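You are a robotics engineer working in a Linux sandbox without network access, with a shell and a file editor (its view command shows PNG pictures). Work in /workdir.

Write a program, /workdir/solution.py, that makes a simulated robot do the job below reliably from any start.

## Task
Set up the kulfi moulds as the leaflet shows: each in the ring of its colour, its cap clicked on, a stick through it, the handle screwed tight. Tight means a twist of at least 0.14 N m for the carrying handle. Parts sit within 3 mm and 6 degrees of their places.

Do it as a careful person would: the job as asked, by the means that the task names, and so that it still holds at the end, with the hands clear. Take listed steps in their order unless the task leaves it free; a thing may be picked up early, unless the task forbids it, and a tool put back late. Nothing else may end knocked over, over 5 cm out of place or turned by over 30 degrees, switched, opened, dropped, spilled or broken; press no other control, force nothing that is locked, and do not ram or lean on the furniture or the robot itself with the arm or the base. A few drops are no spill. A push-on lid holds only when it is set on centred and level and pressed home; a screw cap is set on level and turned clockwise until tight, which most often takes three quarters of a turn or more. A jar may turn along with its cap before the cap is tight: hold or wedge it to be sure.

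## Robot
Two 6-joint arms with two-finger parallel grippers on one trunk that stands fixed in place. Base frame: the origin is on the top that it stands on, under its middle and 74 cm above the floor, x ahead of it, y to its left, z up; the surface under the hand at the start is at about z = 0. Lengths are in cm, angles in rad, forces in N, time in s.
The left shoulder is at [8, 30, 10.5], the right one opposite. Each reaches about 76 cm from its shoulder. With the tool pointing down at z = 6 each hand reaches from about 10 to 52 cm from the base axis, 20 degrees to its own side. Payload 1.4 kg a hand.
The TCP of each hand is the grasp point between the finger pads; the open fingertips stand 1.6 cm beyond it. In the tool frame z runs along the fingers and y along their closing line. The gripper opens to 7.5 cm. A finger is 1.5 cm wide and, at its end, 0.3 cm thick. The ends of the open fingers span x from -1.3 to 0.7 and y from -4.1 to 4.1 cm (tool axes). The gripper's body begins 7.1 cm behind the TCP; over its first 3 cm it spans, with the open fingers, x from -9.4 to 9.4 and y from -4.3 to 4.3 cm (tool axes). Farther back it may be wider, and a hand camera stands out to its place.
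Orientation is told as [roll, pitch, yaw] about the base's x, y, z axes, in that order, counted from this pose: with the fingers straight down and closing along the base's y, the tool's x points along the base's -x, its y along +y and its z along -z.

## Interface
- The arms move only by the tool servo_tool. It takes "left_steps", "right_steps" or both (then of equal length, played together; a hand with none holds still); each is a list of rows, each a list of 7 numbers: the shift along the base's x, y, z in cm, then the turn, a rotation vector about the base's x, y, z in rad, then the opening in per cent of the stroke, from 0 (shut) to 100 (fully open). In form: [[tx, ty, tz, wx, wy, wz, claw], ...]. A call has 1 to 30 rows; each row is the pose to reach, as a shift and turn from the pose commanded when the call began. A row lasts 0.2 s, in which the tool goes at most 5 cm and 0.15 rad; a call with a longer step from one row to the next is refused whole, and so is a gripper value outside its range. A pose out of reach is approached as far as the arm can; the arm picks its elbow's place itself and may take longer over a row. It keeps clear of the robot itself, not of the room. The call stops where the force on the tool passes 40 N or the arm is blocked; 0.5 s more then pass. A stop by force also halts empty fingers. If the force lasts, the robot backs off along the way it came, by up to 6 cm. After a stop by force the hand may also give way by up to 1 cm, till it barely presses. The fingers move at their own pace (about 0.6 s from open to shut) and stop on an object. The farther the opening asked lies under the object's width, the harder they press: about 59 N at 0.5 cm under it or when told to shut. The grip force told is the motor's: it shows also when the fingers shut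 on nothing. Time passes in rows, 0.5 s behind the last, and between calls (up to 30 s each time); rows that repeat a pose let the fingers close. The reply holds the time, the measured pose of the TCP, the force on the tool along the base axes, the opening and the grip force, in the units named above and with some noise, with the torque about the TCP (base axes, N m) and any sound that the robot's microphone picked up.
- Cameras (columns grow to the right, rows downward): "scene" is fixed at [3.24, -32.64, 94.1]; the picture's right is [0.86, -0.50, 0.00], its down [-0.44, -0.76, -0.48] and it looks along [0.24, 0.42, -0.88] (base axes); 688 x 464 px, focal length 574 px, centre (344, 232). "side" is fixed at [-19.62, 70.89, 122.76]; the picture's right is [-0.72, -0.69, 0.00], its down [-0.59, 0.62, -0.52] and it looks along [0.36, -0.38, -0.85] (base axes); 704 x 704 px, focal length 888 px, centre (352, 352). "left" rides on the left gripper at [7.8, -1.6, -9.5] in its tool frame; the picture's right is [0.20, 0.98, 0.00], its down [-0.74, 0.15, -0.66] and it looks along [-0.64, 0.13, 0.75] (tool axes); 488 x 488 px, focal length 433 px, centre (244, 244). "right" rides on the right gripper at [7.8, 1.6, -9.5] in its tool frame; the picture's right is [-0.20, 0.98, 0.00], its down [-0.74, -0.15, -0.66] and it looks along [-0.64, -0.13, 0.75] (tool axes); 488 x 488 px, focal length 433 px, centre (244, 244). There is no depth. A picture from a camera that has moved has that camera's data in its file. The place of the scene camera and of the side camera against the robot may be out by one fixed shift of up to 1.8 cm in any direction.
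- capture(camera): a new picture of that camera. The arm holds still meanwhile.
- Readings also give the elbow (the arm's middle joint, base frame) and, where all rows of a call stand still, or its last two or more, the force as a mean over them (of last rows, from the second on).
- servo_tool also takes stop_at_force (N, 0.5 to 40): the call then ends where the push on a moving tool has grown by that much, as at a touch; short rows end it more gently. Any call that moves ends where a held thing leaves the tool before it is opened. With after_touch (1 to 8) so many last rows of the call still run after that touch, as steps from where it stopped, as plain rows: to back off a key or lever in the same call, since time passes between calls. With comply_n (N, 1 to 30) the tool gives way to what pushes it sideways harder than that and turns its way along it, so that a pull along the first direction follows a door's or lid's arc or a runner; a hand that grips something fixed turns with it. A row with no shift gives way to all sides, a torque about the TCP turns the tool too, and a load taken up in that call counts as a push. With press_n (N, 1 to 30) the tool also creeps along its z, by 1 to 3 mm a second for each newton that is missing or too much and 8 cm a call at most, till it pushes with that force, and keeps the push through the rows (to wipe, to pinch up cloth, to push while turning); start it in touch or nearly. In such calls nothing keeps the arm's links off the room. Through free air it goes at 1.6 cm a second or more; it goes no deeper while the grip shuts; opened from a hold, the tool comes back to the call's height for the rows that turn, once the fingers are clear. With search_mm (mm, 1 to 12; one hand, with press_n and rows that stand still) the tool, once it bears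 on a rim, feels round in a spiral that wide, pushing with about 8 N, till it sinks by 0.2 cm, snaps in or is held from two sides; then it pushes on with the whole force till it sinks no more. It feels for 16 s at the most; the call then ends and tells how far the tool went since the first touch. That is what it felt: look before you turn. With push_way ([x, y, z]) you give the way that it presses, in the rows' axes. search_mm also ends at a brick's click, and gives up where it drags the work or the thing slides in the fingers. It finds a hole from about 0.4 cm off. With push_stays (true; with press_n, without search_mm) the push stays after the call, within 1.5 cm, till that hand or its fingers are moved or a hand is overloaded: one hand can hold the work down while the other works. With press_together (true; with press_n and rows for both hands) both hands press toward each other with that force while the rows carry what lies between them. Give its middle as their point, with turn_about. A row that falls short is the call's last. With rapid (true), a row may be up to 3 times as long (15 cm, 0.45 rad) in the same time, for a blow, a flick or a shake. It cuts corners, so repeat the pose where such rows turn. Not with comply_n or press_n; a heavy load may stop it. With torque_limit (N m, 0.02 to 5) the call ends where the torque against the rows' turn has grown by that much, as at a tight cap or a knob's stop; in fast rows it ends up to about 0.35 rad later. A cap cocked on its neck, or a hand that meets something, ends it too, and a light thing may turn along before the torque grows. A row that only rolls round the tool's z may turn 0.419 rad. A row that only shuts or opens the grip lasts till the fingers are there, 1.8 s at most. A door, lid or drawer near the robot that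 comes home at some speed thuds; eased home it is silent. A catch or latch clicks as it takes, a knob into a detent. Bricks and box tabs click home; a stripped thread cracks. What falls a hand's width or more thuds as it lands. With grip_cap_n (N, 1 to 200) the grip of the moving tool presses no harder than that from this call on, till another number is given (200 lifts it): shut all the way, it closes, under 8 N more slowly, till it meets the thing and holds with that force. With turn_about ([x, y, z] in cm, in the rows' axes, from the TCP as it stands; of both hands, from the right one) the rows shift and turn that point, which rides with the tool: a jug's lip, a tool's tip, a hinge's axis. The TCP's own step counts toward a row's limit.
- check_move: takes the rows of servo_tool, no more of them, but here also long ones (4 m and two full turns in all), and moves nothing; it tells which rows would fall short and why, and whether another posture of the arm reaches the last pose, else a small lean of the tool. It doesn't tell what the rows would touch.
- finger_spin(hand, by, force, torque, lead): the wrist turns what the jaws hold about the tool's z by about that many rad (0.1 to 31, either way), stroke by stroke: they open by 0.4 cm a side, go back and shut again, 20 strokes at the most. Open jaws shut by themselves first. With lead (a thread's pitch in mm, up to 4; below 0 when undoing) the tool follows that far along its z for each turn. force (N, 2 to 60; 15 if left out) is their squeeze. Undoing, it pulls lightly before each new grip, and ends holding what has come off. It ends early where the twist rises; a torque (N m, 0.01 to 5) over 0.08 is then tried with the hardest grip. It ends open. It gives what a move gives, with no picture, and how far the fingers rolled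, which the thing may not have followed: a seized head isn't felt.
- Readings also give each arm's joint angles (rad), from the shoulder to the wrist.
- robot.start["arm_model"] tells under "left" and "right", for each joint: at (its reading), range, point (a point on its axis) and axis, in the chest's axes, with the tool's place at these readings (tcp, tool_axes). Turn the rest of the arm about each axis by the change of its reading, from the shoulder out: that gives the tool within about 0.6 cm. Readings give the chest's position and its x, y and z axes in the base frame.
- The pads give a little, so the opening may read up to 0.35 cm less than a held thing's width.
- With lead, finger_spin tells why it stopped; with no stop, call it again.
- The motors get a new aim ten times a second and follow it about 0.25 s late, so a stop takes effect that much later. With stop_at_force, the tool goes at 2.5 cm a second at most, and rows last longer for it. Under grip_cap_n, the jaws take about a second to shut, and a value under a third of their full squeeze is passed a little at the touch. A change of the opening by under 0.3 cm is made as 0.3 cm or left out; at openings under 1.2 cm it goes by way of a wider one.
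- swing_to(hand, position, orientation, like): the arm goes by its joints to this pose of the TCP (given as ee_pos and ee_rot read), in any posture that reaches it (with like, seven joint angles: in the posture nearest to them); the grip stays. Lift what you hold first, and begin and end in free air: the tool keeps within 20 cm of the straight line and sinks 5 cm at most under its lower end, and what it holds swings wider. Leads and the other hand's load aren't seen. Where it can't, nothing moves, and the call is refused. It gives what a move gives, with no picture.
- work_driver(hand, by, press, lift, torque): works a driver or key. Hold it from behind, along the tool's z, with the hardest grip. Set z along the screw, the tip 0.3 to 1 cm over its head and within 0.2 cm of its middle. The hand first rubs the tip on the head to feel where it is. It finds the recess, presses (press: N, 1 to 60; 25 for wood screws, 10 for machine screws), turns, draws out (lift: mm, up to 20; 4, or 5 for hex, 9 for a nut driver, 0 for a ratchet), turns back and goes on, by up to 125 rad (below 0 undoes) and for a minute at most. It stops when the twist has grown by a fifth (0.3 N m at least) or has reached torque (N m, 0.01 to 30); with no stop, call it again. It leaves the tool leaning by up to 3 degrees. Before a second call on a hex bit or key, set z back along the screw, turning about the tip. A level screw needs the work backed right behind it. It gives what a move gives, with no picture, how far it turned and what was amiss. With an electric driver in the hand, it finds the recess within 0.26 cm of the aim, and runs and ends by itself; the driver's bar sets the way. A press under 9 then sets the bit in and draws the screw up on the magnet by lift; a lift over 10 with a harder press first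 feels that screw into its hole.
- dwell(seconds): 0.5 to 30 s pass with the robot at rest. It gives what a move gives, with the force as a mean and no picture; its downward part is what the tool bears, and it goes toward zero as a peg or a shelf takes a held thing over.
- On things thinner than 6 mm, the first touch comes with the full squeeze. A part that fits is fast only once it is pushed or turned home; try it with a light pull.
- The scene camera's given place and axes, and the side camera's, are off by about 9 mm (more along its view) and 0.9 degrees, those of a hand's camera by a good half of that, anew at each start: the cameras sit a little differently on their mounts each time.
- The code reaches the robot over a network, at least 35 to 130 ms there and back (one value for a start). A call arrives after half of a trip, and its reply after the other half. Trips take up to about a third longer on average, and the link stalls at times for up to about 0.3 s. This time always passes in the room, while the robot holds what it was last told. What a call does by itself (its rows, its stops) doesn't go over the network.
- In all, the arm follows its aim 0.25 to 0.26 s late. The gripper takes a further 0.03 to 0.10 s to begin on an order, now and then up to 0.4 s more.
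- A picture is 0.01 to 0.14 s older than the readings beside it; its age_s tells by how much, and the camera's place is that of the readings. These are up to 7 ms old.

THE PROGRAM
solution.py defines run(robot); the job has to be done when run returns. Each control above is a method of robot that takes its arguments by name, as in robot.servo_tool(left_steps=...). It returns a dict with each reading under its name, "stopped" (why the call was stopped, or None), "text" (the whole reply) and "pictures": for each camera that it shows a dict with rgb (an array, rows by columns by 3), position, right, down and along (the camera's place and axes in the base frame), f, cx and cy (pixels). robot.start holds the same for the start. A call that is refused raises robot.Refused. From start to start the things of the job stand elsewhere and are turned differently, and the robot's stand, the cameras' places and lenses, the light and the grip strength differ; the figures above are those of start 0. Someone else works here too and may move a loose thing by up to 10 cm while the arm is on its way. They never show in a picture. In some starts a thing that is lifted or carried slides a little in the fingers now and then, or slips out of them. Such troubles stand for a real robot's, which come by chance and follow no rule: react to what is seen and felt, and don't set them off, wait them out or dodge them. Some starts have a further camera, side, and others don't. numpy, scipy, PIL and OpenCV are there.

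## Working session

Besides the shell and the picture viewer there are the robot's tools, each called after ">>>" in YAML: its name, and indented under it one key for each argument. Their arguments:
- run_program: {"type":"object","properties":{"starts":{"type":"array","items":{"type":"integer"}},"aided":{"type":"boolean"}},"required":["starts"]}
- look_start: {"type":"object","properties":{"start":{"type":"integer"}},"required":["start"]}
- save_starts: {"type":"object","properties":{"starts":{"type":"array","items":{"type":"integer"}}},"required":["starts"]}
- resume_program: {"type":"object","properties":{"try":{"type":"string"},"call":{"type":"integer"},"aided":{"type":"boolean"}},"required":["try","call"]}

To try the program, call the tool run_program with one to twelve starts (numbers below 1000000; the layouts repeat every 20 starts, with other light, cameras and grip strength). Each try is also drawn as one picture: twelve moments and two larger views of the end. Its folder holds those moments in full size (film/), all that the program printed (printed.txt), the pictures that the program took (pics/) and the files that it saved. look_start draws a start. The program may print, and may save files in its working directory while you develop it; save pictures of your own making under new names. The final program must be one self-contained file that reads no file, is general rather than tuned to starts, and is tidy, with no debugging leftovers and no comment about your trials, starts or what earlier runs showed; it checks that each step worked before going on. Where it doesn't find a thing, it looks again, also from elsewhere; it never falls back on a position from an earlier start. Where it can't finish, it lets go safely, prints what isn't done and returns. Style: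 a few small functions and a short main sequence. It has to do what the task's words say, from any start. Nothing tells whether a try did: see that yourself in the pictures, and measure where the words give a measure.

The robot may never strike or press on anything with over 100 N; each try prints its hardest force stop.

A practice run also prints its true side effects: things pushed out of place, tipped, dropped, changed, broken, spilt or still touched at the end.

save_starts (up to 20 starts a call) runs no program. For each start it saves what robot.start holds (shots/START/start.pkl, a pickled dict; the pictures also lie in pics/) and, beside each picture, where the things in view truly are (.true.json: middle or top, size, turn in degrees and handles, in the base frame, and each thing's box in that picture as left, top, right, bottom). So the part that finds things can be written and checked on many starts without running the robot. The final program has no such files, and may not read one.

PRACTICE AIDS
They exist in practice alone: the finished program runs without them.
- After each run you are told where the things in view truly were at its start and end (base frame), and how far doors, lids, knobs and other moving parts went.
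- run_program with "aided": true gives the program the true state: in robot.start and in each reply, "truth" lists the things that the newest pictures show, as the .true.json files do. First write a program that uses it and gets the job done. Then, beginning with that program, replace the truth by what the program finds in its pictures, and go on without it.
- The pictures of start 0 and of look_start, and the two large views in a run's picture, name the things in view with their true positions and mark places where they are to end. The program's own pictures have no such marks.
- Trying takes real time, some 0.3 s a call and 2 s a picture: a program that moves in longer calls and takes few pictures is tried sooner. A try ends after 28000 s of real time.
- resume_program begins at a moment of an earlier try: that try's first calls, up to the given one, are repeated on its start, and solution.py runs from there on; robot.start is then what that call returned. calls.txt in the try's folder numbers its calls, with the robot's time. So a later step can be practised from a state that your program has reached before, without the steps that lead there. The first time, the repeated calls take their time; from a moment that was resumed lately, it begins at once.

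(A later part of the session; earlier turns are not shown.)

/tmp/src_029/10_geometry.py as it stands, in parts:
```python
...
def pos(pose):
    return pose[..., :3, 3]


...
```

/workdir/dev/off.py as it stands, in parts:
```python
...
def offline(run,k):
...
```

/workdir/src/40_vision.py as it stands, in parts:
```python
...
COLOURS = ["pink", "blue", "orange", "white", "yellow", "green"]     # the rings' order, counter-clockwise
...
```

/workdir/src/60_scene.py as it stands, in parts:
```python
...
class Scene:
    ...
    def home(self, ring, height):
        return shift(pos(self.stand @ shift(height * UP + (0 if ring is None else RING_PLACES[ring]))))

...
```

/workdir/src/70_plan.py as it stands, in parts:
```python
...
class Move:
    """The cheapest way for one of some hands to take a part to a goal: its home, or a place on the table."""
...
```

```bash
cd /workdir; cat src/40_vision.py src/45_eyes.py; cat dev/ev.sh dev/off.py dev/t_white.py dev/t_self.py; ls; ls runs 2>/dev/null | tail -30
```

```text
# ---------------------------------------------------------------- pictures

def camera_pose(picture):
    pose = shift(picture["position"])
    pose[:3, :3] = Rotation.from_matrix(np.array([picture["right"], picture["down"], picture["along"]]).T).as_matrix()
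    return pose


def sample(image, uv, mode=cv2.INTER_LINEAR):
    """The image at pixel places; 0 outside it."""
    flat = uv.reshape(-1, 2).astype(np.float32)
    rows = np.pad(flat, ((0, 256 - len(flat) % 256), (0, 0))).reshape(-1, 256, 2)
    values = cv2.remap(image, rows, None, mode).reshape((-1,) + image.shape[2:])
    return values[:len(flat)].reshape(uv.shape[:-1] + image.shape[2:])


COLOURS = ["pink", "blue", "orange", "white", "yellow", "green"]     # the rings' order, counter-clockwise
SHADES = {  # lines in the plane of log(red / green) and log(blue / green), counted from the grey of the fingers
    "pink": [(0.12, 0.22), (0.5, 0.3), (0.8, 0.42), (0.55, 0.1)], "blue": [(-0.22, 0.38), (-0.9, 0.85)],
    "orange": [(0.36, -0.18), (0.55, -0.65), (0.75, -1.4), (1.1, -0.5)], "white": [(-0.06, 0.14), (0, 0), (0.07, -0.08)],
    "yellow": [(0, -0.55), (0.2, -0.9), (0.25, -2.2)], "green": [(-0.42, -0.28), (-1, -0.85), (-0.45, -0.7)],
    "wood": [(0.09, -0.17), (0.2, -0.32), (0.32, -0.45)], "table": [(-0.2, 0.04), (-0.145, 0), (-0.1, -0.12)], "red": [(0.72, -0.03), (1.1, -0.03)]}


def shade_table():
    cells = grid(np.arange(-125, 125), np.arange(-125, 125)) * 0.02
    gaps = np.array([np.min([np.linalg.norm(cells - p, axis=1) for a, b in zip(line, line[1:]) for p in np.linspace(a, b, 12)], 0) for line in SHADES.values()])
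    odds = np.exp((gaps.min(0) - gaps) / 0.025)
    return dict(zip(SHADES, (odds / odds.sum(0)).astype(np.float32)))


SHADE_TABLE = shade_table()


def chroma(rgb):
    logs = np.log(rgb + np.float32(10))
    return logs[..., ::2] - logs[..., 1:2]


class View:
    """A picture, the pose of its camera, and the part of it that nothing known hides."""

    def __init__(self, picture, pose, grey=0):
        self.picture, self.rgb, self.pose, self.f = picture, np.asarray(picture["rgb"]), pose, picture["f"]
        self.centre = np.array([picture["cx"], picture["cy"]]) - 0.5
        self.image = cv2.GaussianBlur(500 * (self.rgb + np.float32(4))**0.7, (0, 0), 0.85).astype(np.uint16)
        self.grey, self.free = grey, np.pad(np.ones(np.array(self.rgb.shape[:2]) - 4, np.uint8), 2)

    def pixels(self, points):
        local = (points - pos(self.pose)) @ self.pose[:3, :3]
        return self.centre + self.f * local[..., :2] / np.maximum(local[..., 2:], 0.3)

    @cached_property
    def cells(self):
        """Each pixel's place in the SHADE_TABLE; glare on wood counts as wood."""
        smooth = cv2.blur(self.rgb.astype(np.float32), (3, 3))
        cells = np.clip((chroma(smooth) - self.grey) / 0.02 + 125.5, 0, 249).astype(int) @ [250, 1]
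        glare = (SHADE_TABLE["table"][cells] > 0.5) & (smooth[..., 0] > 240) & (smooth[..., 2] < 235)
        return np.where(glare, SHADE_TABLE["wood"].argmax(), cells).astype(np.uint16)

    @cached_property
    def upright_lines(self):
        """How strongly each pixel lies on a thin upright line, from 0 to 255."""
        rays = np.dstack([(np.dstack(np.indices(self.free.shape)[::-1]) - self.centre) / self.f, np.ones_like(self.free)])
        along = unit(self.pose[2, :2] - rays[..., :2] * self.pose[2, 2]).astype(np.float32)[..., None]
        down, right = np.gradient(self.image / np.float32(100), axis=(0, 1))
        lines = np.linalg.norm(right * along[:, :, 1] - down * along[:, :, 0], axis=2) - np.linalg.norm(right * along[:, :, 0] + down * along[:, :, 1], axis=2)
        return (255 * np.tanh(cv2.GaussianBlur(lines, (0, 0), 2.5).clip(0) / 5)).astype(np.uint8)

    @cached_property
    def thin_lines(self):
        """How strongly each pixel lies on a thin light or dark line, from 0 to 255."""
        closed, opened = (cv2.morphologyEx(self.image, way, np.ones((13, 13))).astype(np.float32) for way in (cv2.MORPH_CLOSE, cv2.MORPH_OPEN))
        lines = np.maximum(closed - self.image, self.image - opened).max(-1) / closed.max(-1)
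        return (255 * np.tanh((cv2.GaussianBlur(lines, (0, 0), 1.5) - 0.065).clip(0) / 0.025)).astype(np.uint8)

    def tint(self, name, uv):
        """How well pixels match one of the SHADES, of which white takes in all greys, or black, an upright line or a thin line of wood."""
        if name == "black":
            light = self.image[::8, ::8][self.free[::8, ::8] > 0].max(-1)
            return self.tint("white", uv) * (3.2 - 4 / np.median(np.r_[light, 1]) * sample(self.image, uv).max(-1)).clip(0, 1)
        if name == "thin wood":
            return self.tint("wood", uv) * sample(self.thin_lines, uv) / 255
        return sample(self.upright_lines, uv) / 255 if name == "upright" else SHADE_TABLE[name][sample(self.cells, uv, cv2.INTER_NEAREST)]

    def tinted(self, *names):
        """This view with nothing in it but the match to some shades."""
        view = copy.copy(self)
        view.image = 6000 * cv2.GaussianBlur(sum(SHADE_TABLE[name] for name in names)[self.cells], (0, 0), 1.5)[..., None]
        return view

    def without(self, solids, margin=3):
        """This view with convex solids, each given by points, blanked out."""
        view = copy.copy(self)
        view.free = self.free.copy()
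        for points in solids:
            points = points[(points - pos(self.pose)) @ self.pose[:3, 2] > 1]
            if len(points) > 2:
                hull = cv2.convexHull(self.pixels(points).round().astype(np.int32))
                cv2.fillConvexPoly(view.free, hull, 0)
                cv2.polylines(view.free, [hull], True, 0, 2 * margin + 1)
        return view

    def edges(self, points, tangents, reach, slip=0):
        """For points of an outline: how far off the best edge lies (px), its strength, whether it is in sight, and the way searched."""
        uv = self.pixels(points)
        along = unit(self.pixels(points + 0.01 * tangents) - uv)
        across = along[:, ::-1] * [1, -1]
        steps = np.arange(-reach - 1.5, reach + 1.6, 0.5)
        lines = (uv + slip)[:, None] + across[:, None] * steps[:, None]
        profile = sum(sample(self.image, lines + k * along[:, None]) / np.float32(300) for k in (-1.5, 0, 1.5))
        clear = sample(self.free, lines) > 0
        slope = np.linalg.norm(profile[:, 4:] - profile[:, :-4], axis=2)
        before, here, after, steps = slope[:, :-2], slope[:, 1:-1], slope[:, 2:], steps[3:-3]
        strength = (here >= before) * (here > after) * (clear[:, 6:] & clear[:, :-6]) * here**2 / (here**2 + 36)
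        best = np.arange(len(uv)), (strength * here**0.25 * np.exp(-0.7 * (steps / reach)**2)).argmax(1)
        fine = 0.25 * (before - after)[best] / np.minimum((before + after - 2 * here)[best], -1e-3)
        seen = clear[:, clear.shape[1] // 2]
        return steps[best[1]] + np.clip(fine, -0.5, 0.5), strength[best] * seen, seen, across


def circle(radius, height, n=0):
    """Points and tangents of a circle about the z axis."""
    angles = np.linspace(0, 2 * np.pi, n or 14 + int(10 * radius), endpoint=False)
    c, s = np.cos(angles), np.sin(angles)
    return np.stack([np.c_[radius * c, radius * s, height + 0 * c], np.c_[-s, c, 0 * c]])


def segment(a, b, n=0):
    """Points and tangents of a straight edge."""
    a, b = np.asarray(a, float), np.asarray(b, float)
    n = n or 2 + int(np.linalg.norm(b - a) / 0.4)
    return np.stack([a + np.linspace(0, 1, n + 2)[1:-1, None] * (b - a), np.tile(unit(b - a), (n, 1))])


class Turned:
    """A thing made of cones (radius, height, radius, height) along its z axis, and the circles on it that show as edges.

    A circle is (radius, height), or with two more numbers the arc that faces the eye by at least and at most so much.
    """

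    def __init__(self, cones, circles):
        self.cones = np.reshape(cones, (-1, 4))
        lines = [circle(r, h) for r, h, *_ in circles]
        self.circles = np.concatenate(lines, 1)
        self.facing = np.vstack([np.tile(c[2:] or (-1, 1), (line.shape[1], 1)) for c, line in zip(circles, lines)])
        self.length = max(c[1] for c in circles)
        low = self.cones[:, 1].min(initial=self.length)
        self.core, self.size = np.outer(low + np.array([0.2, 0.55, 0.9]) * (self.length - low), UP), 0.55 * self.length + 1.5
        self.sight = np.linspace(0.05, 1, 20)**2 * (self.length + 3) + 0.1
        self.flesh = np.vstack([self.core] + [circle(0.6 * (a + share * (b - a)), low + share * (high - low), 6)[0]
                                              for a, low, b, high in self.cones for share in np.linspace(0, 1, 4 + int(high - low))[1:-1]])

    def solids(self, pose):
        cuts = [np.linspace(cone[:2], cone[2:], 2 + int(abs(cone[2] - cone[0]) > 0.7)) for cone in self.cones]
        return [Solid(pose @ shift((low + high) / 2 * UP), (0, 0, (high - low) / 2), max(a, b)) for cut in cuts for (a, low), (b, high) in zip(cut, cut[1:])]

    @property
    def silhouette(self):
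        shape = copy.copy(self)
        shape.sight = np.r_[self.sight, -self.sight]
        return shape

    def inside(self, points, margin=0.0):
        x, y, z = np.moveaxis(points, -1, 0)
        within = [(abs(z - (low + high) / 2) < (high - low) / 2 + margin) & (np.hypot(x, y) < np.interp(z, [low, high], [a, b]) + margin)
                  for a, low, b, high in self.cones]
        return np.any(within + [z > np.inf], 0)

    def outline(self, eye):
        facing = (unit(self.circles[0] * [1, 1, 0]) * unit(eye - self.circles[0] * UP)).sum(1)
        lines = [self.circles[:, (facing >= self.facing[:, 0]) & (facing <= self.facing[:, 1])]]
        for a, low, b, high in self.cones:
            cosine = (a + (b - a) * (eye[2] - low) / (high - low)) / np.hypot(*eye[:2])
            if abs(cosine) < 1 and high - low > 0.5:
                for angle in np.arctan2(eye[1], eye[0]) + np.array([-1, 1]) * np.arccos(cosine):
                    lines.append(segment([a, 0, low], [b, 0, high]) @ turn(2, -angle)[:3, :3])
        lines = np.concatenate(lines, 1)
        return lines[:, ~self.inside(lines[0][:, None] + unit(eye - lines[0])[:, None] * self.sight[:, None], -0.015).any(1)]


class Group:
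    """Shapes at fixed places, which hide one another."""

    def __init__(self, shapes, places):
        self.members = list(zip(shapes, np.array(places, float)))
        self.core, self.size = shapes[0].core, np.linalg.norm(places, axis=1).max() + 1

    def inside(self, points, margin=0.0):
        return np.any([shape.inside(points - place, margin) for shape, place in self.members], 0)

    def outline(self, eye):
        lines = np.concatenate([shape.outline(eye - place) + [[place], [0 * place]] for shape, place in self.members], 1)
        return lines[:, ~self.inside(lines[0][:, None] + unit(eye - lines[0])[:, None] * np.linspace(0.3, 3.3, 16)[:, None]**2, -0.03).any(1)]


class Edged:
    """A thing with a fixed outline."""

    def __init__(self, lines):
        self.lines = np.concatenate(lines, 1)

    def outline(self, eye):
        return self.lines


class Slab(Edged):
    """A flat rectangle at some height."""

    def __init__(self, half, top):
        corners = np.array([[1, 1, 1], [-1, 1, 1], [-1, -1, 1], [1, -1, 1], [1, 1, 1]]) * [*half, top]
        super().__init__([segment(a, b, 30) for a, b in zip(corners, corners[1:])])
        self.half, self.core, self.size = np.array(half), top * UP[None], np.hypot(*half)

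    def inside(self, points, margin=0.0):
        return (abs(points[..., :2]) < self.half + margin).all(-1)


class Fit:
    """The pose of a shape that best matches the edges in some views.

    slack: how far it may lie from the guess, along and about the base's axes. slip: how far a view may be off (px).
    support: the share of its outline in sight that has an edge. seen: how many points of the outline are in sight.
    """

    def __init__(self, shape, guess, views, slack, reaches=(8, 6, 4, 3, 2, 2), slip=0.01, start=None):
        prior = np.r_[slack, np.full(2 * len(views), slip)]**-2.0
        x = self.x = np.zeros(len(prior)) if start is None else start.copy()
        for reach in reaches:
            self.pose = nudged(guess, x)
            slopes, offsets, strengths, seen = map(np.concatenate, zip(*[self.measure(shape, views, k, reach, x) for k in range(len(views))]))
            step, scale = np.zeros(len(x)), reach
            for _ in range(5):
                weights = strengths / (1 + ((offsets - slopes @ step) / scale)**2)**2 / (0.25 * reach)**2
                information = slopes.T @ (slopes * weights[:, None]) + np.diag(prior)
                step = np.linalg.solve(information, slopes.T @ (weights * offsets) - prior * x)
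                scale = max(0.75 * scale, 0.45 * reach)
            x += step
        self.pose = nudged(guess, x)
        self.spread = np.linalg.inv(information)[:6, :6]
        self.seen = seen.sum()
        self.support = (strengths * np.exp(-0.5 * (offsets - slopes @ step)**2)).sum() / max(self.seen, 1)

    def measure(self, shape, views, k, reach, x):
        view = views[k]
        points, tangents = shape.outline(pos(inv(self.pose) @ view.pose)) @ self.pose[:3, :3].T
        offsets, strengths, seen, across = view.edges(points + pos(self.pose), tangents, reach, x[6 + 2 * k:8 + 2 * k])
        moved = view.pixels(points + pos(self.pose) + 1e-3 * np.eye(4, 3)[:, None])
        pull = ((moved[:3] - moved[3]) * across).sum(-1).T / 1e-3
        slopes = np.zeros((len(points), len(x)))
        slopes[:, :3], slopes[:, 3:6], slopes[:, 6 + 2 * k:8 + 2 * k] = pull, np.cross(points, pull), across
        return slopes, offsets, strengths, seen


# ---------------------------------------------------------------- hand cameras

# One finger, in the tool frame; y counts outward from its pad.
FINGER_CORNERS = np.array([[-5.19, 0.23, -3.74], [-0.69, -0.025, 1.36], [0.5, 0.035, 1.625], [0.65, 0.27, 1.55], [0.65, 0.76, -1.21], [0.67, 2.41, -5.2]])
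FINGER_SECTIONS = np.array([[[x, y, z] for x, z in ends for y in (0, thick)] for ends, thick in [
    ([(0.66, 1.62), (-0.7, 1.62)], 0.27), ([(0.66, -1.2), (-2.95, -1.2)], 0.77), ([(0.7, -6), (-7, -6)], 2.9)]])
HOME = np.array([0, 0.44, 1.33, 1.38, 0, 0])    # the posture at which the readings of the tool's place are right


def hand_solids(width):
    fingers = [(FINGER_SECTIONS[i:i + 2].reshape(-1, 3) + [0, width / 2, 0]) * [1, side, 1] for i in (0, 1) for side in (1, -1)]
    return fingers + [grid([-5, 0.9], [-4.5, 4.5], [-7])]


def fit_fingers(view, width):
    """Fits the dark outline of the open fingers to a view whose pose is in the tool frame."""
    corners = [((FINGER_CORNERS + [0, width / 2, 0]) * [1, side, 1])[::side] for side in (1, -1)]
    points, tangents = np.concatenate([segment(a, b) for line in corners for a, b in zip(line, line[1:])], 1)
    across = unit(view.pixels(points + 0.01 * tangents) - view.pixels(points))[:, ::-1] * [4, -4]
    light = cv2.GaussianBlur(np.log(view.rgb.max(2) + np.float32(12)), (0, 0), 1.5)
    shifts = grid(np.arange(-1.8, 1.9, 0.15), np.arange(-1.8, 1.9, 0.15), np.arange(-1.8, 1.9, 0.3))
    uv = view.pixels(points + shifts[:, None])
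    contrast = np.tanh(2 * (sample(light, uv + across) - sample(light, uv - across))) * ((uv > 5) & (uv < len(light) - 6)).all(-1)
    guess = shift(pos(view.pose) + shifts[abs(contrast.mean(1)).argmax()])
    return Fit(Edged([np.stack([points - pos(view.pose), tangents])]), guess, [view], [0.5] * 3 + [0.5 * DEG] * 3, (6, 4, 3, 2, 2, 2))


class HandCamera:
    def __init__(self, arm):
        picture = arm.robot.start["pictures"][arm.side]
        self.arm = arm
        self.told = inv(forward(arm.nominal, arm.q)) @ camera_pose(picture)
        self.fingers = fit_fingers(View(picture, self.told), arm.width)
        self.mount = shift(pos(self.told)) @ inv(self.fingers.pose) @ self.told
        fingers = View(picture, self.mount).without(hand_solids(arm.width), 0)
        self.grey = np.median(chroma(fingers.rgb[fingers.free == 0]), 0)

    def view(self, picture, width):
        q = inverse(self.arm.nominal, camera_pose(picture) @ inv(self.told))
        view = View(picture, self.mount, self.grey).without(hand_solids(width))
        view.q, view.pose = q, self.arm.forward(q) @ self.mount
        return view

    def calibrate(self, sightings, stand, slack):
        """Finds the arm's base and joint offsets and the camera's mount from (view, fit) pairs of the stand.

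        Returns the stand's pose, which may lie by slack (cm) from the one given, and each sighting's misfit.
        """
        arm, q = self.arm, np.array([view.q for view, _ in sightings] + [HOME])
        cameras, seen = np.array([view.pose for view, _ in sightings]), np.array([fit.pose for _, fit in sightings])
        weights = inv(np.linalg.cholesky([2 * fit.spread + np.diag([0.05] * 3 + [0.002] * 3)**2 for _, fit in sightings]))
        mount_spread = np.linalg.cholesky(3 * self.fingers.spread)
        scales = np.r_[np.array([0.5, 0.7, 1.2, 2.5, 1.5, 2.3]) * DEG, 1, 1, 1, 0.3 * DEG, 0.4 * DEG, slack, slack, slack / 7]

        def misfit(x):
            offset, base, place = np.split(x[6:] * scales, [6, 11])
            arm.offset, arm.base = offset, nudged(arm.nominal, np.r_[base, 0] - [0, 0, 0, 0, 0.8 * DEG, 0])
            self.mount = shift(pos(self.told)) @ inv(nudged(self.fingers.pose, mount_spread @ x[:6])) @ self.told
            tools, pose = arm.forward(q), nudged(stand, [*place[:2], 0, 0, 0, place[2]])
            errors = weights @ difference(seen, cameras @ inv(tools[:-1] @ self.mount) @ pose)[..., None]
            return np.r_[errors.ravel(), (pos(tools[-1]) - pos(forward(arm.nominal, HOME))) / 0.3, x], pose

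        x = np.zeros(6 + len(scales))
        for round_ in range(9):
            errors, _ = misfit(x)
            sizes = np.linalg.norm(errors[:6 * len(seen)].reshape(-1, 6), axis=1)
            trust = np.r_[np.repeat(1 / np.hypot(1, sizes / max(5, 1.5 * np.median(sizes)))**(1 + (round_ > 3)), 6), np.ones(3 + len(x))]
            slopes = np.array([misfit(x + step)[0] - errors for step in 1e-4 * np.eye(len(x))]).T / 1e-4
            x -= np.linalg.lstsq(trust[:, None] * slopes, trust * errors, rcond=None)[0]
        return misfit(x)[1], sizes


def table_grey(view):
    """The chroma of a neutral grey in a fixed camera, judged by the green table."""
    uv = view.pixels(grid(np.arange(5, 50), np.arange(-30, 60), [0]))
    shades = chroma(sample(view.rgb, uv)[sample(view.free, uv) > 0])
    return np.median(shades[shades[:, 0] < np.percentile(shades[:, 0], 30)], 0) + [0.15, 0]
#!/bin/bash
# ev.sh run [grep-v pattern]
grep -a -v -E "${2:-settle|let_go}" /workdir/runs/$1/events.txt | grep -a -E '^c[0-9]' | cut -d' ' -f2,4- | sed 's/\[ */[/g; s/  */ /g' | cut -c1-${3:-130}
exec(open('/workdir/dev/l2.py').read())
def ev(*a): pass
def checkpoint(j): pass
def offline(run,k):
    S=pickle.load(open(f'/workdir/runs/{run}/states.pkl','rb'));st=S[k]
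    job=Job.__new__(Job);sc=job.scene=Scene();job.corrections=st['corr']
    sc.stand,sc.spots=st['stand'],st['spots']
    if 'fixtures' in st: st['leaflet'],st['holder']=st['fixtures'][:2],st['fixtures'][2:]
    for n in('boards','leaflet','holder','clutter'): setattr(sc,n,[Solid(*x) for x in st[n]])
    for p,d in zip(sc.parts,st['parts']): vars(p).update(d)
    job.hands=[]
    for side,d,d0 in zip(('left','right'),st['hands'],S[0]['hands']):
        h=Hand.__new__(Hand);h.side=side;h.nominal=BASES[side];c=h.camera=HandCamera.__new__(HandCamera);c.arm=h;c.mount,c.told,c.grey=d['mount'],d['told'],d['grey']
        h.q,h.width,h.base,h.offset,h.aim,h.opening,h.held,h.lookouts=d['q'],d['width'],d['base'],d['offset'],d['aim'],d['opening'],d['held'],d0['lookouts']
        h.part=None if d['part'] is None else sc.parts[d['part']];h.parking=np.array([1.4 if side=='left' else -1.4,-.4,1.3,1.1,0,0]);job.hands.append(h)
    return job
def tiltof(P): return np.round(np.arccos(np.clip(abs(P[...,2,2]),0,1))/DEG)
import sys;A=sys.argv[1:];sys.argv=['x']
exec(open('/workdir/dev/t_stick.py').read())
run=A[0];lg=L(run);job=offline(run,0);sc=job.scene
views=[getview(run,kv,lg) for kv in lg['views']['survey']]
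part=sc.moulds[3];part.pose=None;o=job.overhead(views)
true=shift([27.5,40.7,0.9])
points=o.places+1.5*UP;allowed=np.min([solid.gap(points) for solid in POLE+sc.things(part)],0)>0.5
for g in o.likely(part.shape,'white',part.rests,10,allowed): print(placed(part,g).middle,round(g[2,2],2))
vs=sorted(views,key=lambda view:-np.prod(filling(view,MOULD,'white',true))*view.f/np.linalg.norm(pos(view.pose)-pos(true)))[:6]
cl=list(sc.unhidden(vs,apply(true,MOULD.core)[1],part));f=refine(MOULD,'white',true,cl,(1.5,1.5,.02,.003,.003,.2));print(f.merit,f.support,f.seen,pos(f.pose),[np.round(filling(v,MOULD,'white',true),2) for v in cl],[v.n for v in vs])
ims=[draw(v,[(MOULD,f.pose)],2,crop=None,mask=True) for v in cl]
ims=[cv2.resize(np.array(i),(488,488)) for i in ims]
ms=[]
for z in(2.5,5.5,8.5):
    m=o.map('white',z);ms.append(cv2.resize(np.repeat((255*m[...,0]/(m[...,1]+.08)).astype(np.uint8)[...,None],3,2)[20:110,110:200],(488,488)))
Image.fromarray(np.vstack([np.hstack(ims[:3]),np.hstack(ims[3:6]),np.hstack(ms)])).resize((1200,1200)).save('/workdir/v/m.png')
exec(open('/workdir/dev/l2.py').read())
import re
def Q(o,s):
    P=shift(o[s+'_ee_pos']);P[:3,:3]=Rotation.from_euler('xyz',o[s+'_ee_rot']).as_matrix();return inverse(BASES[s],P@turn(1,np.pi))
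class A:
    def __init__(s,side,q): s.side,s.q,s.base=side,q,BASES[side]
    def links(s,q): return links(s.base,q)
ALL=[]
for f in sorted(glob.glob('/workdir/runs/0[123]*/log.pkl')):
    r=f.split('/')[-2]
    try: lg=L(r);lg["calls"]
    except Exception: continue
    for i,(n,k,o) in enumerate(lg.get('calls',[])):
        if n!='servo_tool' or 'left_ee_pos' not in o: continue
        side='left' if 'left_steps' in k else 'right';oth='right' if side=='left' else 'left'
        m=re.search(r"would meet ([a-z' ]+);",o['text'])
        ALL.append((r,i+1,side,Q(o,side),Q(o,oth),o[side+'_grip_width'],m.group(1) if m else None))
pickle.dump(ALL,open('/tmp/self.pkl','wb'))
for r,i,side,q,qo,w,why in ALL:
    if why:
        a,b=A(side,q),A('right' if side=='left' else 'left',qo);g=Room(a,POLE+arm_solids(b,qo)).true_gaps(q,w,NO_BALLS)
        print(r,i,side,why,q,'own',round(float(g[0]),1),'pole',g[1:4].min().round(1),'other',g[4:].round(1),pos(links(a.base,q)[-1]))
print(len(ALL))
dev
mk.sh
pics
runs
shots
solution.py
src
start0
v
028_start23
028_start24
028_start25
028_start26
028_start27
028_start29
028_start31
028_start32
028_start33
028_start34
029_start22
029_start24
029_start26
029_start27
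029_start33
029_start40
029_start45
029_start49
029_start55
030_start49
031_start41
031_start43
031_start44
031_start46
031_start48
031_start51
031_start52
031_start56
031_start57
031_start58
```

```bash
cd /workdir; dev/ev.sh 031_start43 'settle|let_go|^p[0-9]+ fit|search|press|miss|ready|dipped|enter|spot|inspect' 190 | tail -60
```

```text
p144 fit STICK wood f0.99 s0.85 n30 [0.02 0.01 -0.08] [0.1 -1. -0. ]
p144 fit ? stand f0.00 s0.67 n857 [0.01 -0.31 -0.01] [0.2 -0.6 -0.3]
p144 fit CAP white f0.98 s0.69 n93 [0.04 -0.02 0.01] [-1. -1. -0.]
p144 .find_seat [1.22 0.1 1.54 0.83 0.04 -0.05] tilt 38
p144 FAILED no clear way for the arm
p144 FAILED the left hand can't get a view of the white stick
p145 fit ? stand f0.00 s0.72 n856 [-0.22 0.2 0.12] [1. -0.9 -0.1]
p146 fit ? stand f0.00 s0.69 n970 [-0.05 -0.2 0.07] [0.6 -0.8 -0. ]
p147 fit ? stand f0.00 s0.64 n705 [-0.18 -0.15 0.21] [1. -0.9 0.4]
p148 fit ? stand f0.00 s0.68 n709 [0.17 0.07 -0.07] [0.9 -1.1 0.4]
p148 fit CAP green f0.69 s0.78 n101 [0.06 0.04 -0.03] [-0.2 0.6 -0. ]
p148 fit CAP green f0.69 s0.78 n101 [0.06 0.04 -0.03] [-0.2 0.6 -0. ]
p148 fit CAP green f0.69 s0.78 n101 [0.06 0.04 -0.03] [-0.2 0.6 -0. ]
p148 fit CAP green f0.69 s0.78 n101 [0.06 0.04 -0.03] [-0.2 0.6 -0. ]
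p149 fit STICK wood f0.98 s0.88 n30 [-0.12 -0.05 0.11] [-0. 0.3 0. ]
p149 fit ? stand f0.00 s0.71 n433 [0.1 -0.3 0.03] [0.8 -1. -0.6]
p149 fit CAP green f0.99 s0.76 n73 [0. -0. 0.01] [0.2 -0.1 -0. ]
p149 .find_seat [1.02 0.38 1.19 0.93 -0.06 0.08] tilt 36
p149 .watch [-23.04 16.6 14.11]
p150 fit ? stand f0.00 s0.73 n273 [-0.24 0.06 0.07] [0.3 -0.9 -0.1]
p150 fit CAP green f0.99 s0.73 n78 [-0. -0. 0.] [0. -0. -0.]
p151 fit ? stand f0.00 s0.64 n807 [-0.13 0.37 -0.1 ] [0.1 -0.3 0.5]
p151 fit CAP green f0.99 s0.77 n128 [-0.06 0.02 -0.01] [-0.3 -0.3 0. ]
p151 fit STICK wood f0.95 s0.80 n58 [0.16 0.07 -0.44] [-0.1 0.6 0.1]
p151 fit STICK wood f0.95 s0.80 n58 [0.16 0.07 -0.44] [-0.1 0.6 0.1]
p152 fit ? stand f0.00 s0.74 n285 [-0.04 0.05 -0.02] [0.4 -1. 0.2]
p152 fit CAP green f0.99 s0.75 n85 [-0.01 -0.01 0. ] [-0. 0.1 0. ]
p153 fit ? stand f0.00 s0.64 n813 [-0.1 0.32 -0.1 ] [0.2 -0.3 0.3]
p153 fit CAP green f0.99 s0.77 n128 [-0.05 0.03 -0.01] [-0.2 -0.6 0. ]
p153 fit STICK wood f0.95 s0.77 n55 [-0.06 0.01 -0.03] [-0.1 -0. 0.1]
p153 fit STICK wood f0.95 s0.77 n55 [-0.06 0.01 -0.03] [-0.1 -0. 0.1]
p154 fit ? stand f0.00 s0.71 n305 [0.06 0.01 -0.05] [0.5 -1. 0.2]
p154 fit CAP green f0.99 s0.73 n83 [-0.01 -0.01 0. ] [0.1 0. -0. ]
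p155 fit ? stand f0.00 s0.64 n811 [-0.18 0.33 -0.08] [0.1 -0.3 0.1]
p155 fit CAP green f0.99 s0.73 n123 [-0.07 0.05 -0.01] [-0.2 -0.5 0. ]
p155 fit STICK wood f0.94 s0.74 n58 [0.08 -0.04 0.17] [0.1 -0.6 -0.1]
p155 fit STICK wood f0.94 s0.74 n58 [0.08 -0.04 0.17] [0.1 -0.6 -0.1]
p155 stick [-0.04 0.03 7.26] [2.8 3.5 0.7]
p155 MOVE 22 call 755 orange stick right 2.3 False 0.1
p156 fit STICK_IN_HOLDER wood f0.99 s0.81 n78 [0.57 0.34 -0.17] [-0.5 0.7 0. ]
p157 fit STICK_IN_HOLDER wood f0.99 s0.74 n76 [-0.21 -0.29 0.07] [-0.4 0.7 0. ]
p157 .take orange stick right cost 2.3 tilt 37 w 0.48 held [-0.49 0. 5.88]
p157 ## None ['right hand out of reach, approached as far as the arm can: row 14 (row 14: the arm would meet the other arm; short by 1.6 cm and 0.017 rad)']
p157 FAILED the right arm was stopped: out of reach
p158 fit ? stand f0.00 s0.67 n910 [0.14 -0.08 0.14] [0.7 -0.8 -0. ]
p159 fit ? stand f0.00 s0.69 n1002 [-0.03 -0.18 0.1 ] [0.5 -0.8 -0. ]
p160 fit ? stand f0.00 s0.70 n930 [0.26 0.25 -0.19] [0.5 -0.6 0.3]
p161 fit ? stand f0.00 s0.67 n712 [0.21 0.09 -0.07] [0.8 -1.1 0.5]
p161 fit CAP white f0.98 s0.68 n461 [0.09 0.23 0.06] [2. 0.9 0. ]
p161 fit CAP white f0.98 s0.68 n461 [0.09 0.23 0.06] [2. 0.9 0. ]
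p161 fit CAP white f0.98 s0.68 n461 [0.09 0.23 0.06] [2. 0.9 0. ]
p161 fit CAP white f0.98 s0.68 n461 [0.09 0.23 0.06] [2. 0.9 0. ]
p162 fit STICK wood f0.99 s0.76 n32 [0.46 -0.03 -0.06] [0.3 -0.9 -0.2]
p162 fit ? stand f0.00 s0.66 n879 [-0.2 -0.31 -0.05] [0.1 -0.6 -0.5]
p162 fit CAP white f0.98 s0.67 n82 [-0.01 0.03 0. ] [-0.5 0.3 0. ]
p162 .find_seat [1.22 0.09 1.54 0.82 0.02 -0.05] tilt 38
p162 FAILED no clear way for the arm
p162 FAILED the left hand can't get a view of the white stick
p162 Traceback (most recent call last):
p162 cpu 72 MB 262
```

```bash
cd /workdir; python3 dev/t_self.py 2>&1 | tail -30; cat dev/ed.py; cat dev/l2.py | head -40
```

```text
015_start28 38 right the other arm [ 1.49 -0.23  1.93  0.09 -0.55  1.69] own 13.5 pole 9.2 other [29.8 24.4  6.  -3.4  0.2 17.6 19.7 20.8 27.5] [14.65 13.99 34.25]
015_start31 38 right the other arm [ 1.25 -0.1   1.8   0.54  0.51  1.78] own 12.9 pole 7.2 other [24.9 20.6  1.6  0.3  4.4 21.5 24.1 20.4 30.7] [ 7.78 12.24 27.61]
015_start38 37 right the other arm [ 1.45  0.25  0.77  1.33 -0.47  0.95] own 9.4 pole 6.5 other [35.  29.3  8.  -0.8  3.6 15.7 20.7 21.5 29.1] [15.41 10.7  35.4 ]
027_start0 487 left the robot's body [-0.06 -0.53  2.44  0.53  0.01 -0.1 ] own 4.7 pole 20.8 other [46.3 51.7 43.4 36.9 41.8 61.1 66.4 66.1 74.7] [31.78 28.14  9.57]
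027_start28 751 left the robot's body [-0.07 -0.46  2.39  0.57  0.02 -0.09] own 5.2 pole 21.0 other [46.6 51.9 43.5 37.  41.9 61.1 66.7 66.2 74.8] [32.12 28.11  9.23]
029_start26 740 right the robot's body [ 0.76 -0.17  2.4   1.1  -0.1  -0.46] own 0.2 pole 13.0 other [33.  38.9 32.5 27.2 33.1 51.2 55.  53.8 62.5] [ 17.29 -24.32   3.63]
029_start40 457 left the robot's body [-1.32 -0.67  2.69  0.41  0.02 -0.15] own 2.3 pole 4.2 other [25.6 29.8 25.7 22.1 28.5 47.7 51.2 47.9 58.7] [11.32  8.04  4.8 ]
031_start43 617 right the other arm [ 1.36  0.51  0.93  1.14 -0.39  0.54] own 10.5 pole 9.5 other [21.9 18.3  6.3  3.5  4.8 17.6 20.9 21.5 29.2] [20.13 15.8  20.75]
031_start43 764 right the other arm [ 1.36  0.48  0.96  1.13 -0.38  0.5 ] own 10.5 pole 9.0 other [21.8 18.4  6.5  3.4  4.8 18.5 21.8 22.2 30.1] [19.87 15.25 20.7 ]
031_start48 454 left the robot's body [-1.33 -0.69  2.69  0.5   0.25 -0.39] own 3.0 pole 6.4 other [27.3 31.1 27.1 22.9 29.3 48.6 52.2 49.6 59.8] [13.45 10.17  4.57]
031_start57 208 left the robot's body [ 2.02 -0.06  2.37  1.3  -0.42 -0.92] own 1.2 pole 23.6 other [53.1 55.7 42.7 35.8 40.6 59.7 65.4 65.1 74.6] [10.35 43.86  7.01]
031_start57 210 left the robot's body [ 2.02 -0.06  2.37  1.29 -0.42 -0.92] own 1.3 pole 23.7 other [53.2 55.7 42.8 35.9 40.7 59.8 65.5 65.2 74.7] [10.35 43.92  6.95]
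031_start57 215 left the robot's body [ 1.93 -0.15  2.38  1.26 -0.34 -1.  ] own 1.3 pole 22.0 other [51.9 54.4 40.4 33.4 38.3 57.4 63.1 62.8 72.3] [10.49 43.98  6.71]
031_start57 217 left the robot's body [ 1.93 -0.16  2.38  1.25 -0.35 -0.99] own 1.3 pole 21.9 other [51.8 54.4 40.3 33.3 38.2 57.3 63.  62.7 72.2] [10.51 44.07  6.68]
18220
def edit(p,*pairs):
    p='/workdir/'+p;s=open(p).read()
    for a,b in pairs:
        assert a in s,(p,a)
        s=s.replace(a,b)
    open(p,'w').write(s)
def between_(p,a,b,new):
    p='/workdir/'+p;s=open(p).read();i=s.index(a);j=s.index(b,i) if b else len(s);open(p,'w').write(s[:i]+new+s[j:])
exec(open('/workdir/dev/lib.py').read())
import os
def L(r): return pickle.load(open(f'/workdir/runs/{r}/log.pkl','rb'))
def getview(r,kv,lg=None):
    lg=lg or L(r);p=lg['pics'][kv['n']]
    pic=dict(p['pic']);pic['rgb']=np.array(Image.open(picfile(r,lg,kv['n'])).convert('RGB'))
    v=View(pic,kv['pose'],kv['grey']);v.free=np.unpackbits(kv['free'])[:v.free.size].reshape(v.free.shape).copy();v.cam=p['cam'];v.n=kv['n'];return v
def picfile(r,lg,n):
    f=[x for x in sorted(glob.glob(f'/workdir/runs/{r}/pics/*.png'),key=lambda x:int(x.split('/')[-1].split('_')[0])) if not x.split('/')[-1].startswith('000_')]
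    return f[n if lg['pics'][0]['call']<10 else n-len(lg['pics'])]
def fakejob(st,lg0=None):
    pass
```

```bash
cd /workdir; grep -a -E 'MOVE|FAILED|##|\.watch|find_seat' runs/031_start43/events.txt | sed 's/\[ */[/g; s/  */ /g' | cut -c1-200 | tail -40
cat > dev/t_43.py <<'E'
exec(open('/workdir/dev/off.py').read())
job=offline('031_start43',19);sc=job.scene
print(pos(sc.stand),[ (COLOURS[r],pos(sc.home(r,0))) for r in range(6)])
print([(str(s),s.done,None if s.pose is None else pos(s.pose)) for s in sc.sticks])
st=[s for s in sc.sticks if not s.done]
for s in st:
  for ring in sc.free_rings:
    s.ring=ring
    print(pos(s.pose),COLOURS[ring],[round(Move(job,[h],s).cost,1) for h in job.hands])
E
python3 dev/t_43.py
```

```text
c385 p74 t678 MOVE 12 call 385 white cap left 4.2 False 0.2
c394 p77 t697 .find_seat [-0.83 0.06 1.64 1.48 -0.02 0.23] tilt 0
c415 p79 t720 ## None ['heard: snap']
c418 p79 t725 MOVE 13 call 418 yellow cap right 6.7 False 0.1
c429 p82 t749 .find_seat [0.89 0.56 1.01 1.48 0.24 1.9 ] tilt 13
c465 p85 t794 ## None ['heard: snap']
c468 p85 t798 MOVE 14 call 468 green cap right 2.9 [24. -2.17 0.9 ] 1.5
c482 p88 t823 MOVE 15 call 482 green cap left 3.7 False 0.1
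c494 p91 t853 .find_seat [-0.55 0.23 1.41 1.44 0.22 -1.22] tilt 14
c510 p92 t871 ## None ['heard: snap']
c521 p95 t893 MOVE 17 call 521 blue stick left 2.0 False 0.2
c535 p98 t926 .find_seat [0.01 -0.63 2.04 1.21 -0.42 0.6 ] tilt 39
c538 p98 t938 .watch [-15.49 -20.11 7.18]
c563 p102 t964 MOVE 18 call 563 pink stick left 1.0 False 0.2
c576 p105 t991 .find_seat [-0.35 -0.24 1.77 1.12 -0.01 0.01] tilt 29
c579 p105 t1001 .watch [-11.24 -23.07 7.27]
c606 p111 t1027 MOVE 19 call 606 orange stick right 2.1 False 0.2
c617 p113 t1051 ## None ['right hand out of reach, approached as far as the arm can: row 20 (row 20: the arm would meet the other arm; short by 1.1 cm and 0.017 rad)']
c617 p113 t1051 FAILED the right arm was stopped: out of reach
c628 p118 t1070 .find_seat [1.2 0.1 1.52 0.83 0.05 -0.07] tilt 39
c629 p118 t1071 FAILED no clear way for the arm
c629 p118 t1071 FAILED the left hand can't get a view of the white stick
c640 p123 t1094 .find_seat [1.06 0.1 1.51 0.86 0.03 -0.05] tilt 38
c643 p123 t1103 .watch [-22.51 12.19 7.18]
c667 p127 t1127 MOVE 20 call 667 orange stick left 0.9 False 0.1
c673 p129 t1140 FAILED the orange stick isn't where it was
c689 p136 t1175 MOVE 21 call 673 orange stick right 1.8 False 0.1
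c698 p139 t1193 .find_seat [1.32 0.39 1.17 0.93 -0.14 0.18] tilt 38
c699 p139 t1195 FAILED the left hand can't get a view of the orange stick
c710 p144 t1215 .find_seat [1.22 0.1 1.54 0.83 0.04 -0.05] tilt 38
c711 p144 t1217 FAILED no clear way for the arm
c711 p144 t1217 FAILED the left hand can't get a view of the white stick
c722 p149 t1237 .find_seat [1.02 0.38 1.19 0.93 -0.06 0.08] tilt 36
c724 p149 t1245 .watch [-23.04 16.6 14.11]
c755 p155 t1276 MOVE 22 call 755 orange stick right 2.3 False 0.1
c764 p157 t1297 ## None ['right hand out of reach, approached as far as the arm can: row 14 (row 14: the arm would meet the other arm; short by 1.6 cm and 0.017 rad)']
c764 p157 t1297 FAILED the right arm was stopped: out of reach
c775 p162 t1316 .find_seat [1.22 0.09 1.54 0.82 0.02 -0.05] tilt 38
c776 p162 t1318 FAILED no clear way for the arm
c776 p162 t1318 FAILED the left hand can't get a view of the white stick
[28.01 16.27  0.  ] [('pink', array([34.09, 19.74,  0.  ])), ('blue', array([28.04, 23.27,  0.  ])), ('orange', array([21.96, 19.81,  0.  ])), ('white', array([21.93, 12.81,  0.  ])), ('yellow', array([27.97,  9.27,  0.  ])), ('green', array([34.05, 12.74,  0.  ]))]
[('pink stick', False, array([ 35.24, -14.5 ,   0.9 ])), ('pink stick', False, array([35.37, -9.5 ,  0.9 ])), ('blue stick', True, array([28.1 , 23.09,  1.11])), ('pink stick', False, array([ 39.23, -14.61,   0.9 ])), ('pink stick', False, array([39.37, -9.61,  0.9 ])), ('pink stick', True, array([34.07, 19.62,  1.11]))]
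[ 35.24 -14.5    0.9 ] orange [np.float64(4.7), np.float64(2.1)]
[ 35.24 -14.5    0.9 ] white [np.float64(4.3), np.float64(2.1)]
[ 35.24 -14.5    0.9 ] yellow [np.float64(4.2), np.float64(2.1)]
[ 35.24 -14.5    0.9 ] green [np.float64(5.0), np.float64(2.1)]
[35.37 -9.5   0.9 ] orange [np.float64(2.1), np.float64(3.1)]
[35.37 -9.5   0.9 ] white [np.float64(2.1), np.float64(2.6)]
[35.37 -9.5   0.9 ] yellow [np.float64(2.0), np.float64(2.6)]
[35.37 -9.5   0.9 ] green [np.float64(2.0), np.float64(3.1)]
[ 39.23 -14.61   0.9 ] orange [inf, np.float64(5.2)]
[ 39.23 -14.61   0.9 ] white [inf, np.float64(5.2)]
[ 39.23 -14.61   0.9 ] yellow [inf, np.float64(5.2)]
[ 39.23 -14.61   0.9 ] green [inf, np.float64(5.2)]
[39.37 -9.61  0.9 ] orange [np.float64(4.4), inf]
[39.37 -9.61  0.9 ] white [np.float64(4.0), inf]
[39.37 -9.61  0.9 ] yellow [np.float64(4.0), inf]
[39.37 -9.61  0.9 ] green [np.float64(4.3), inf]
```

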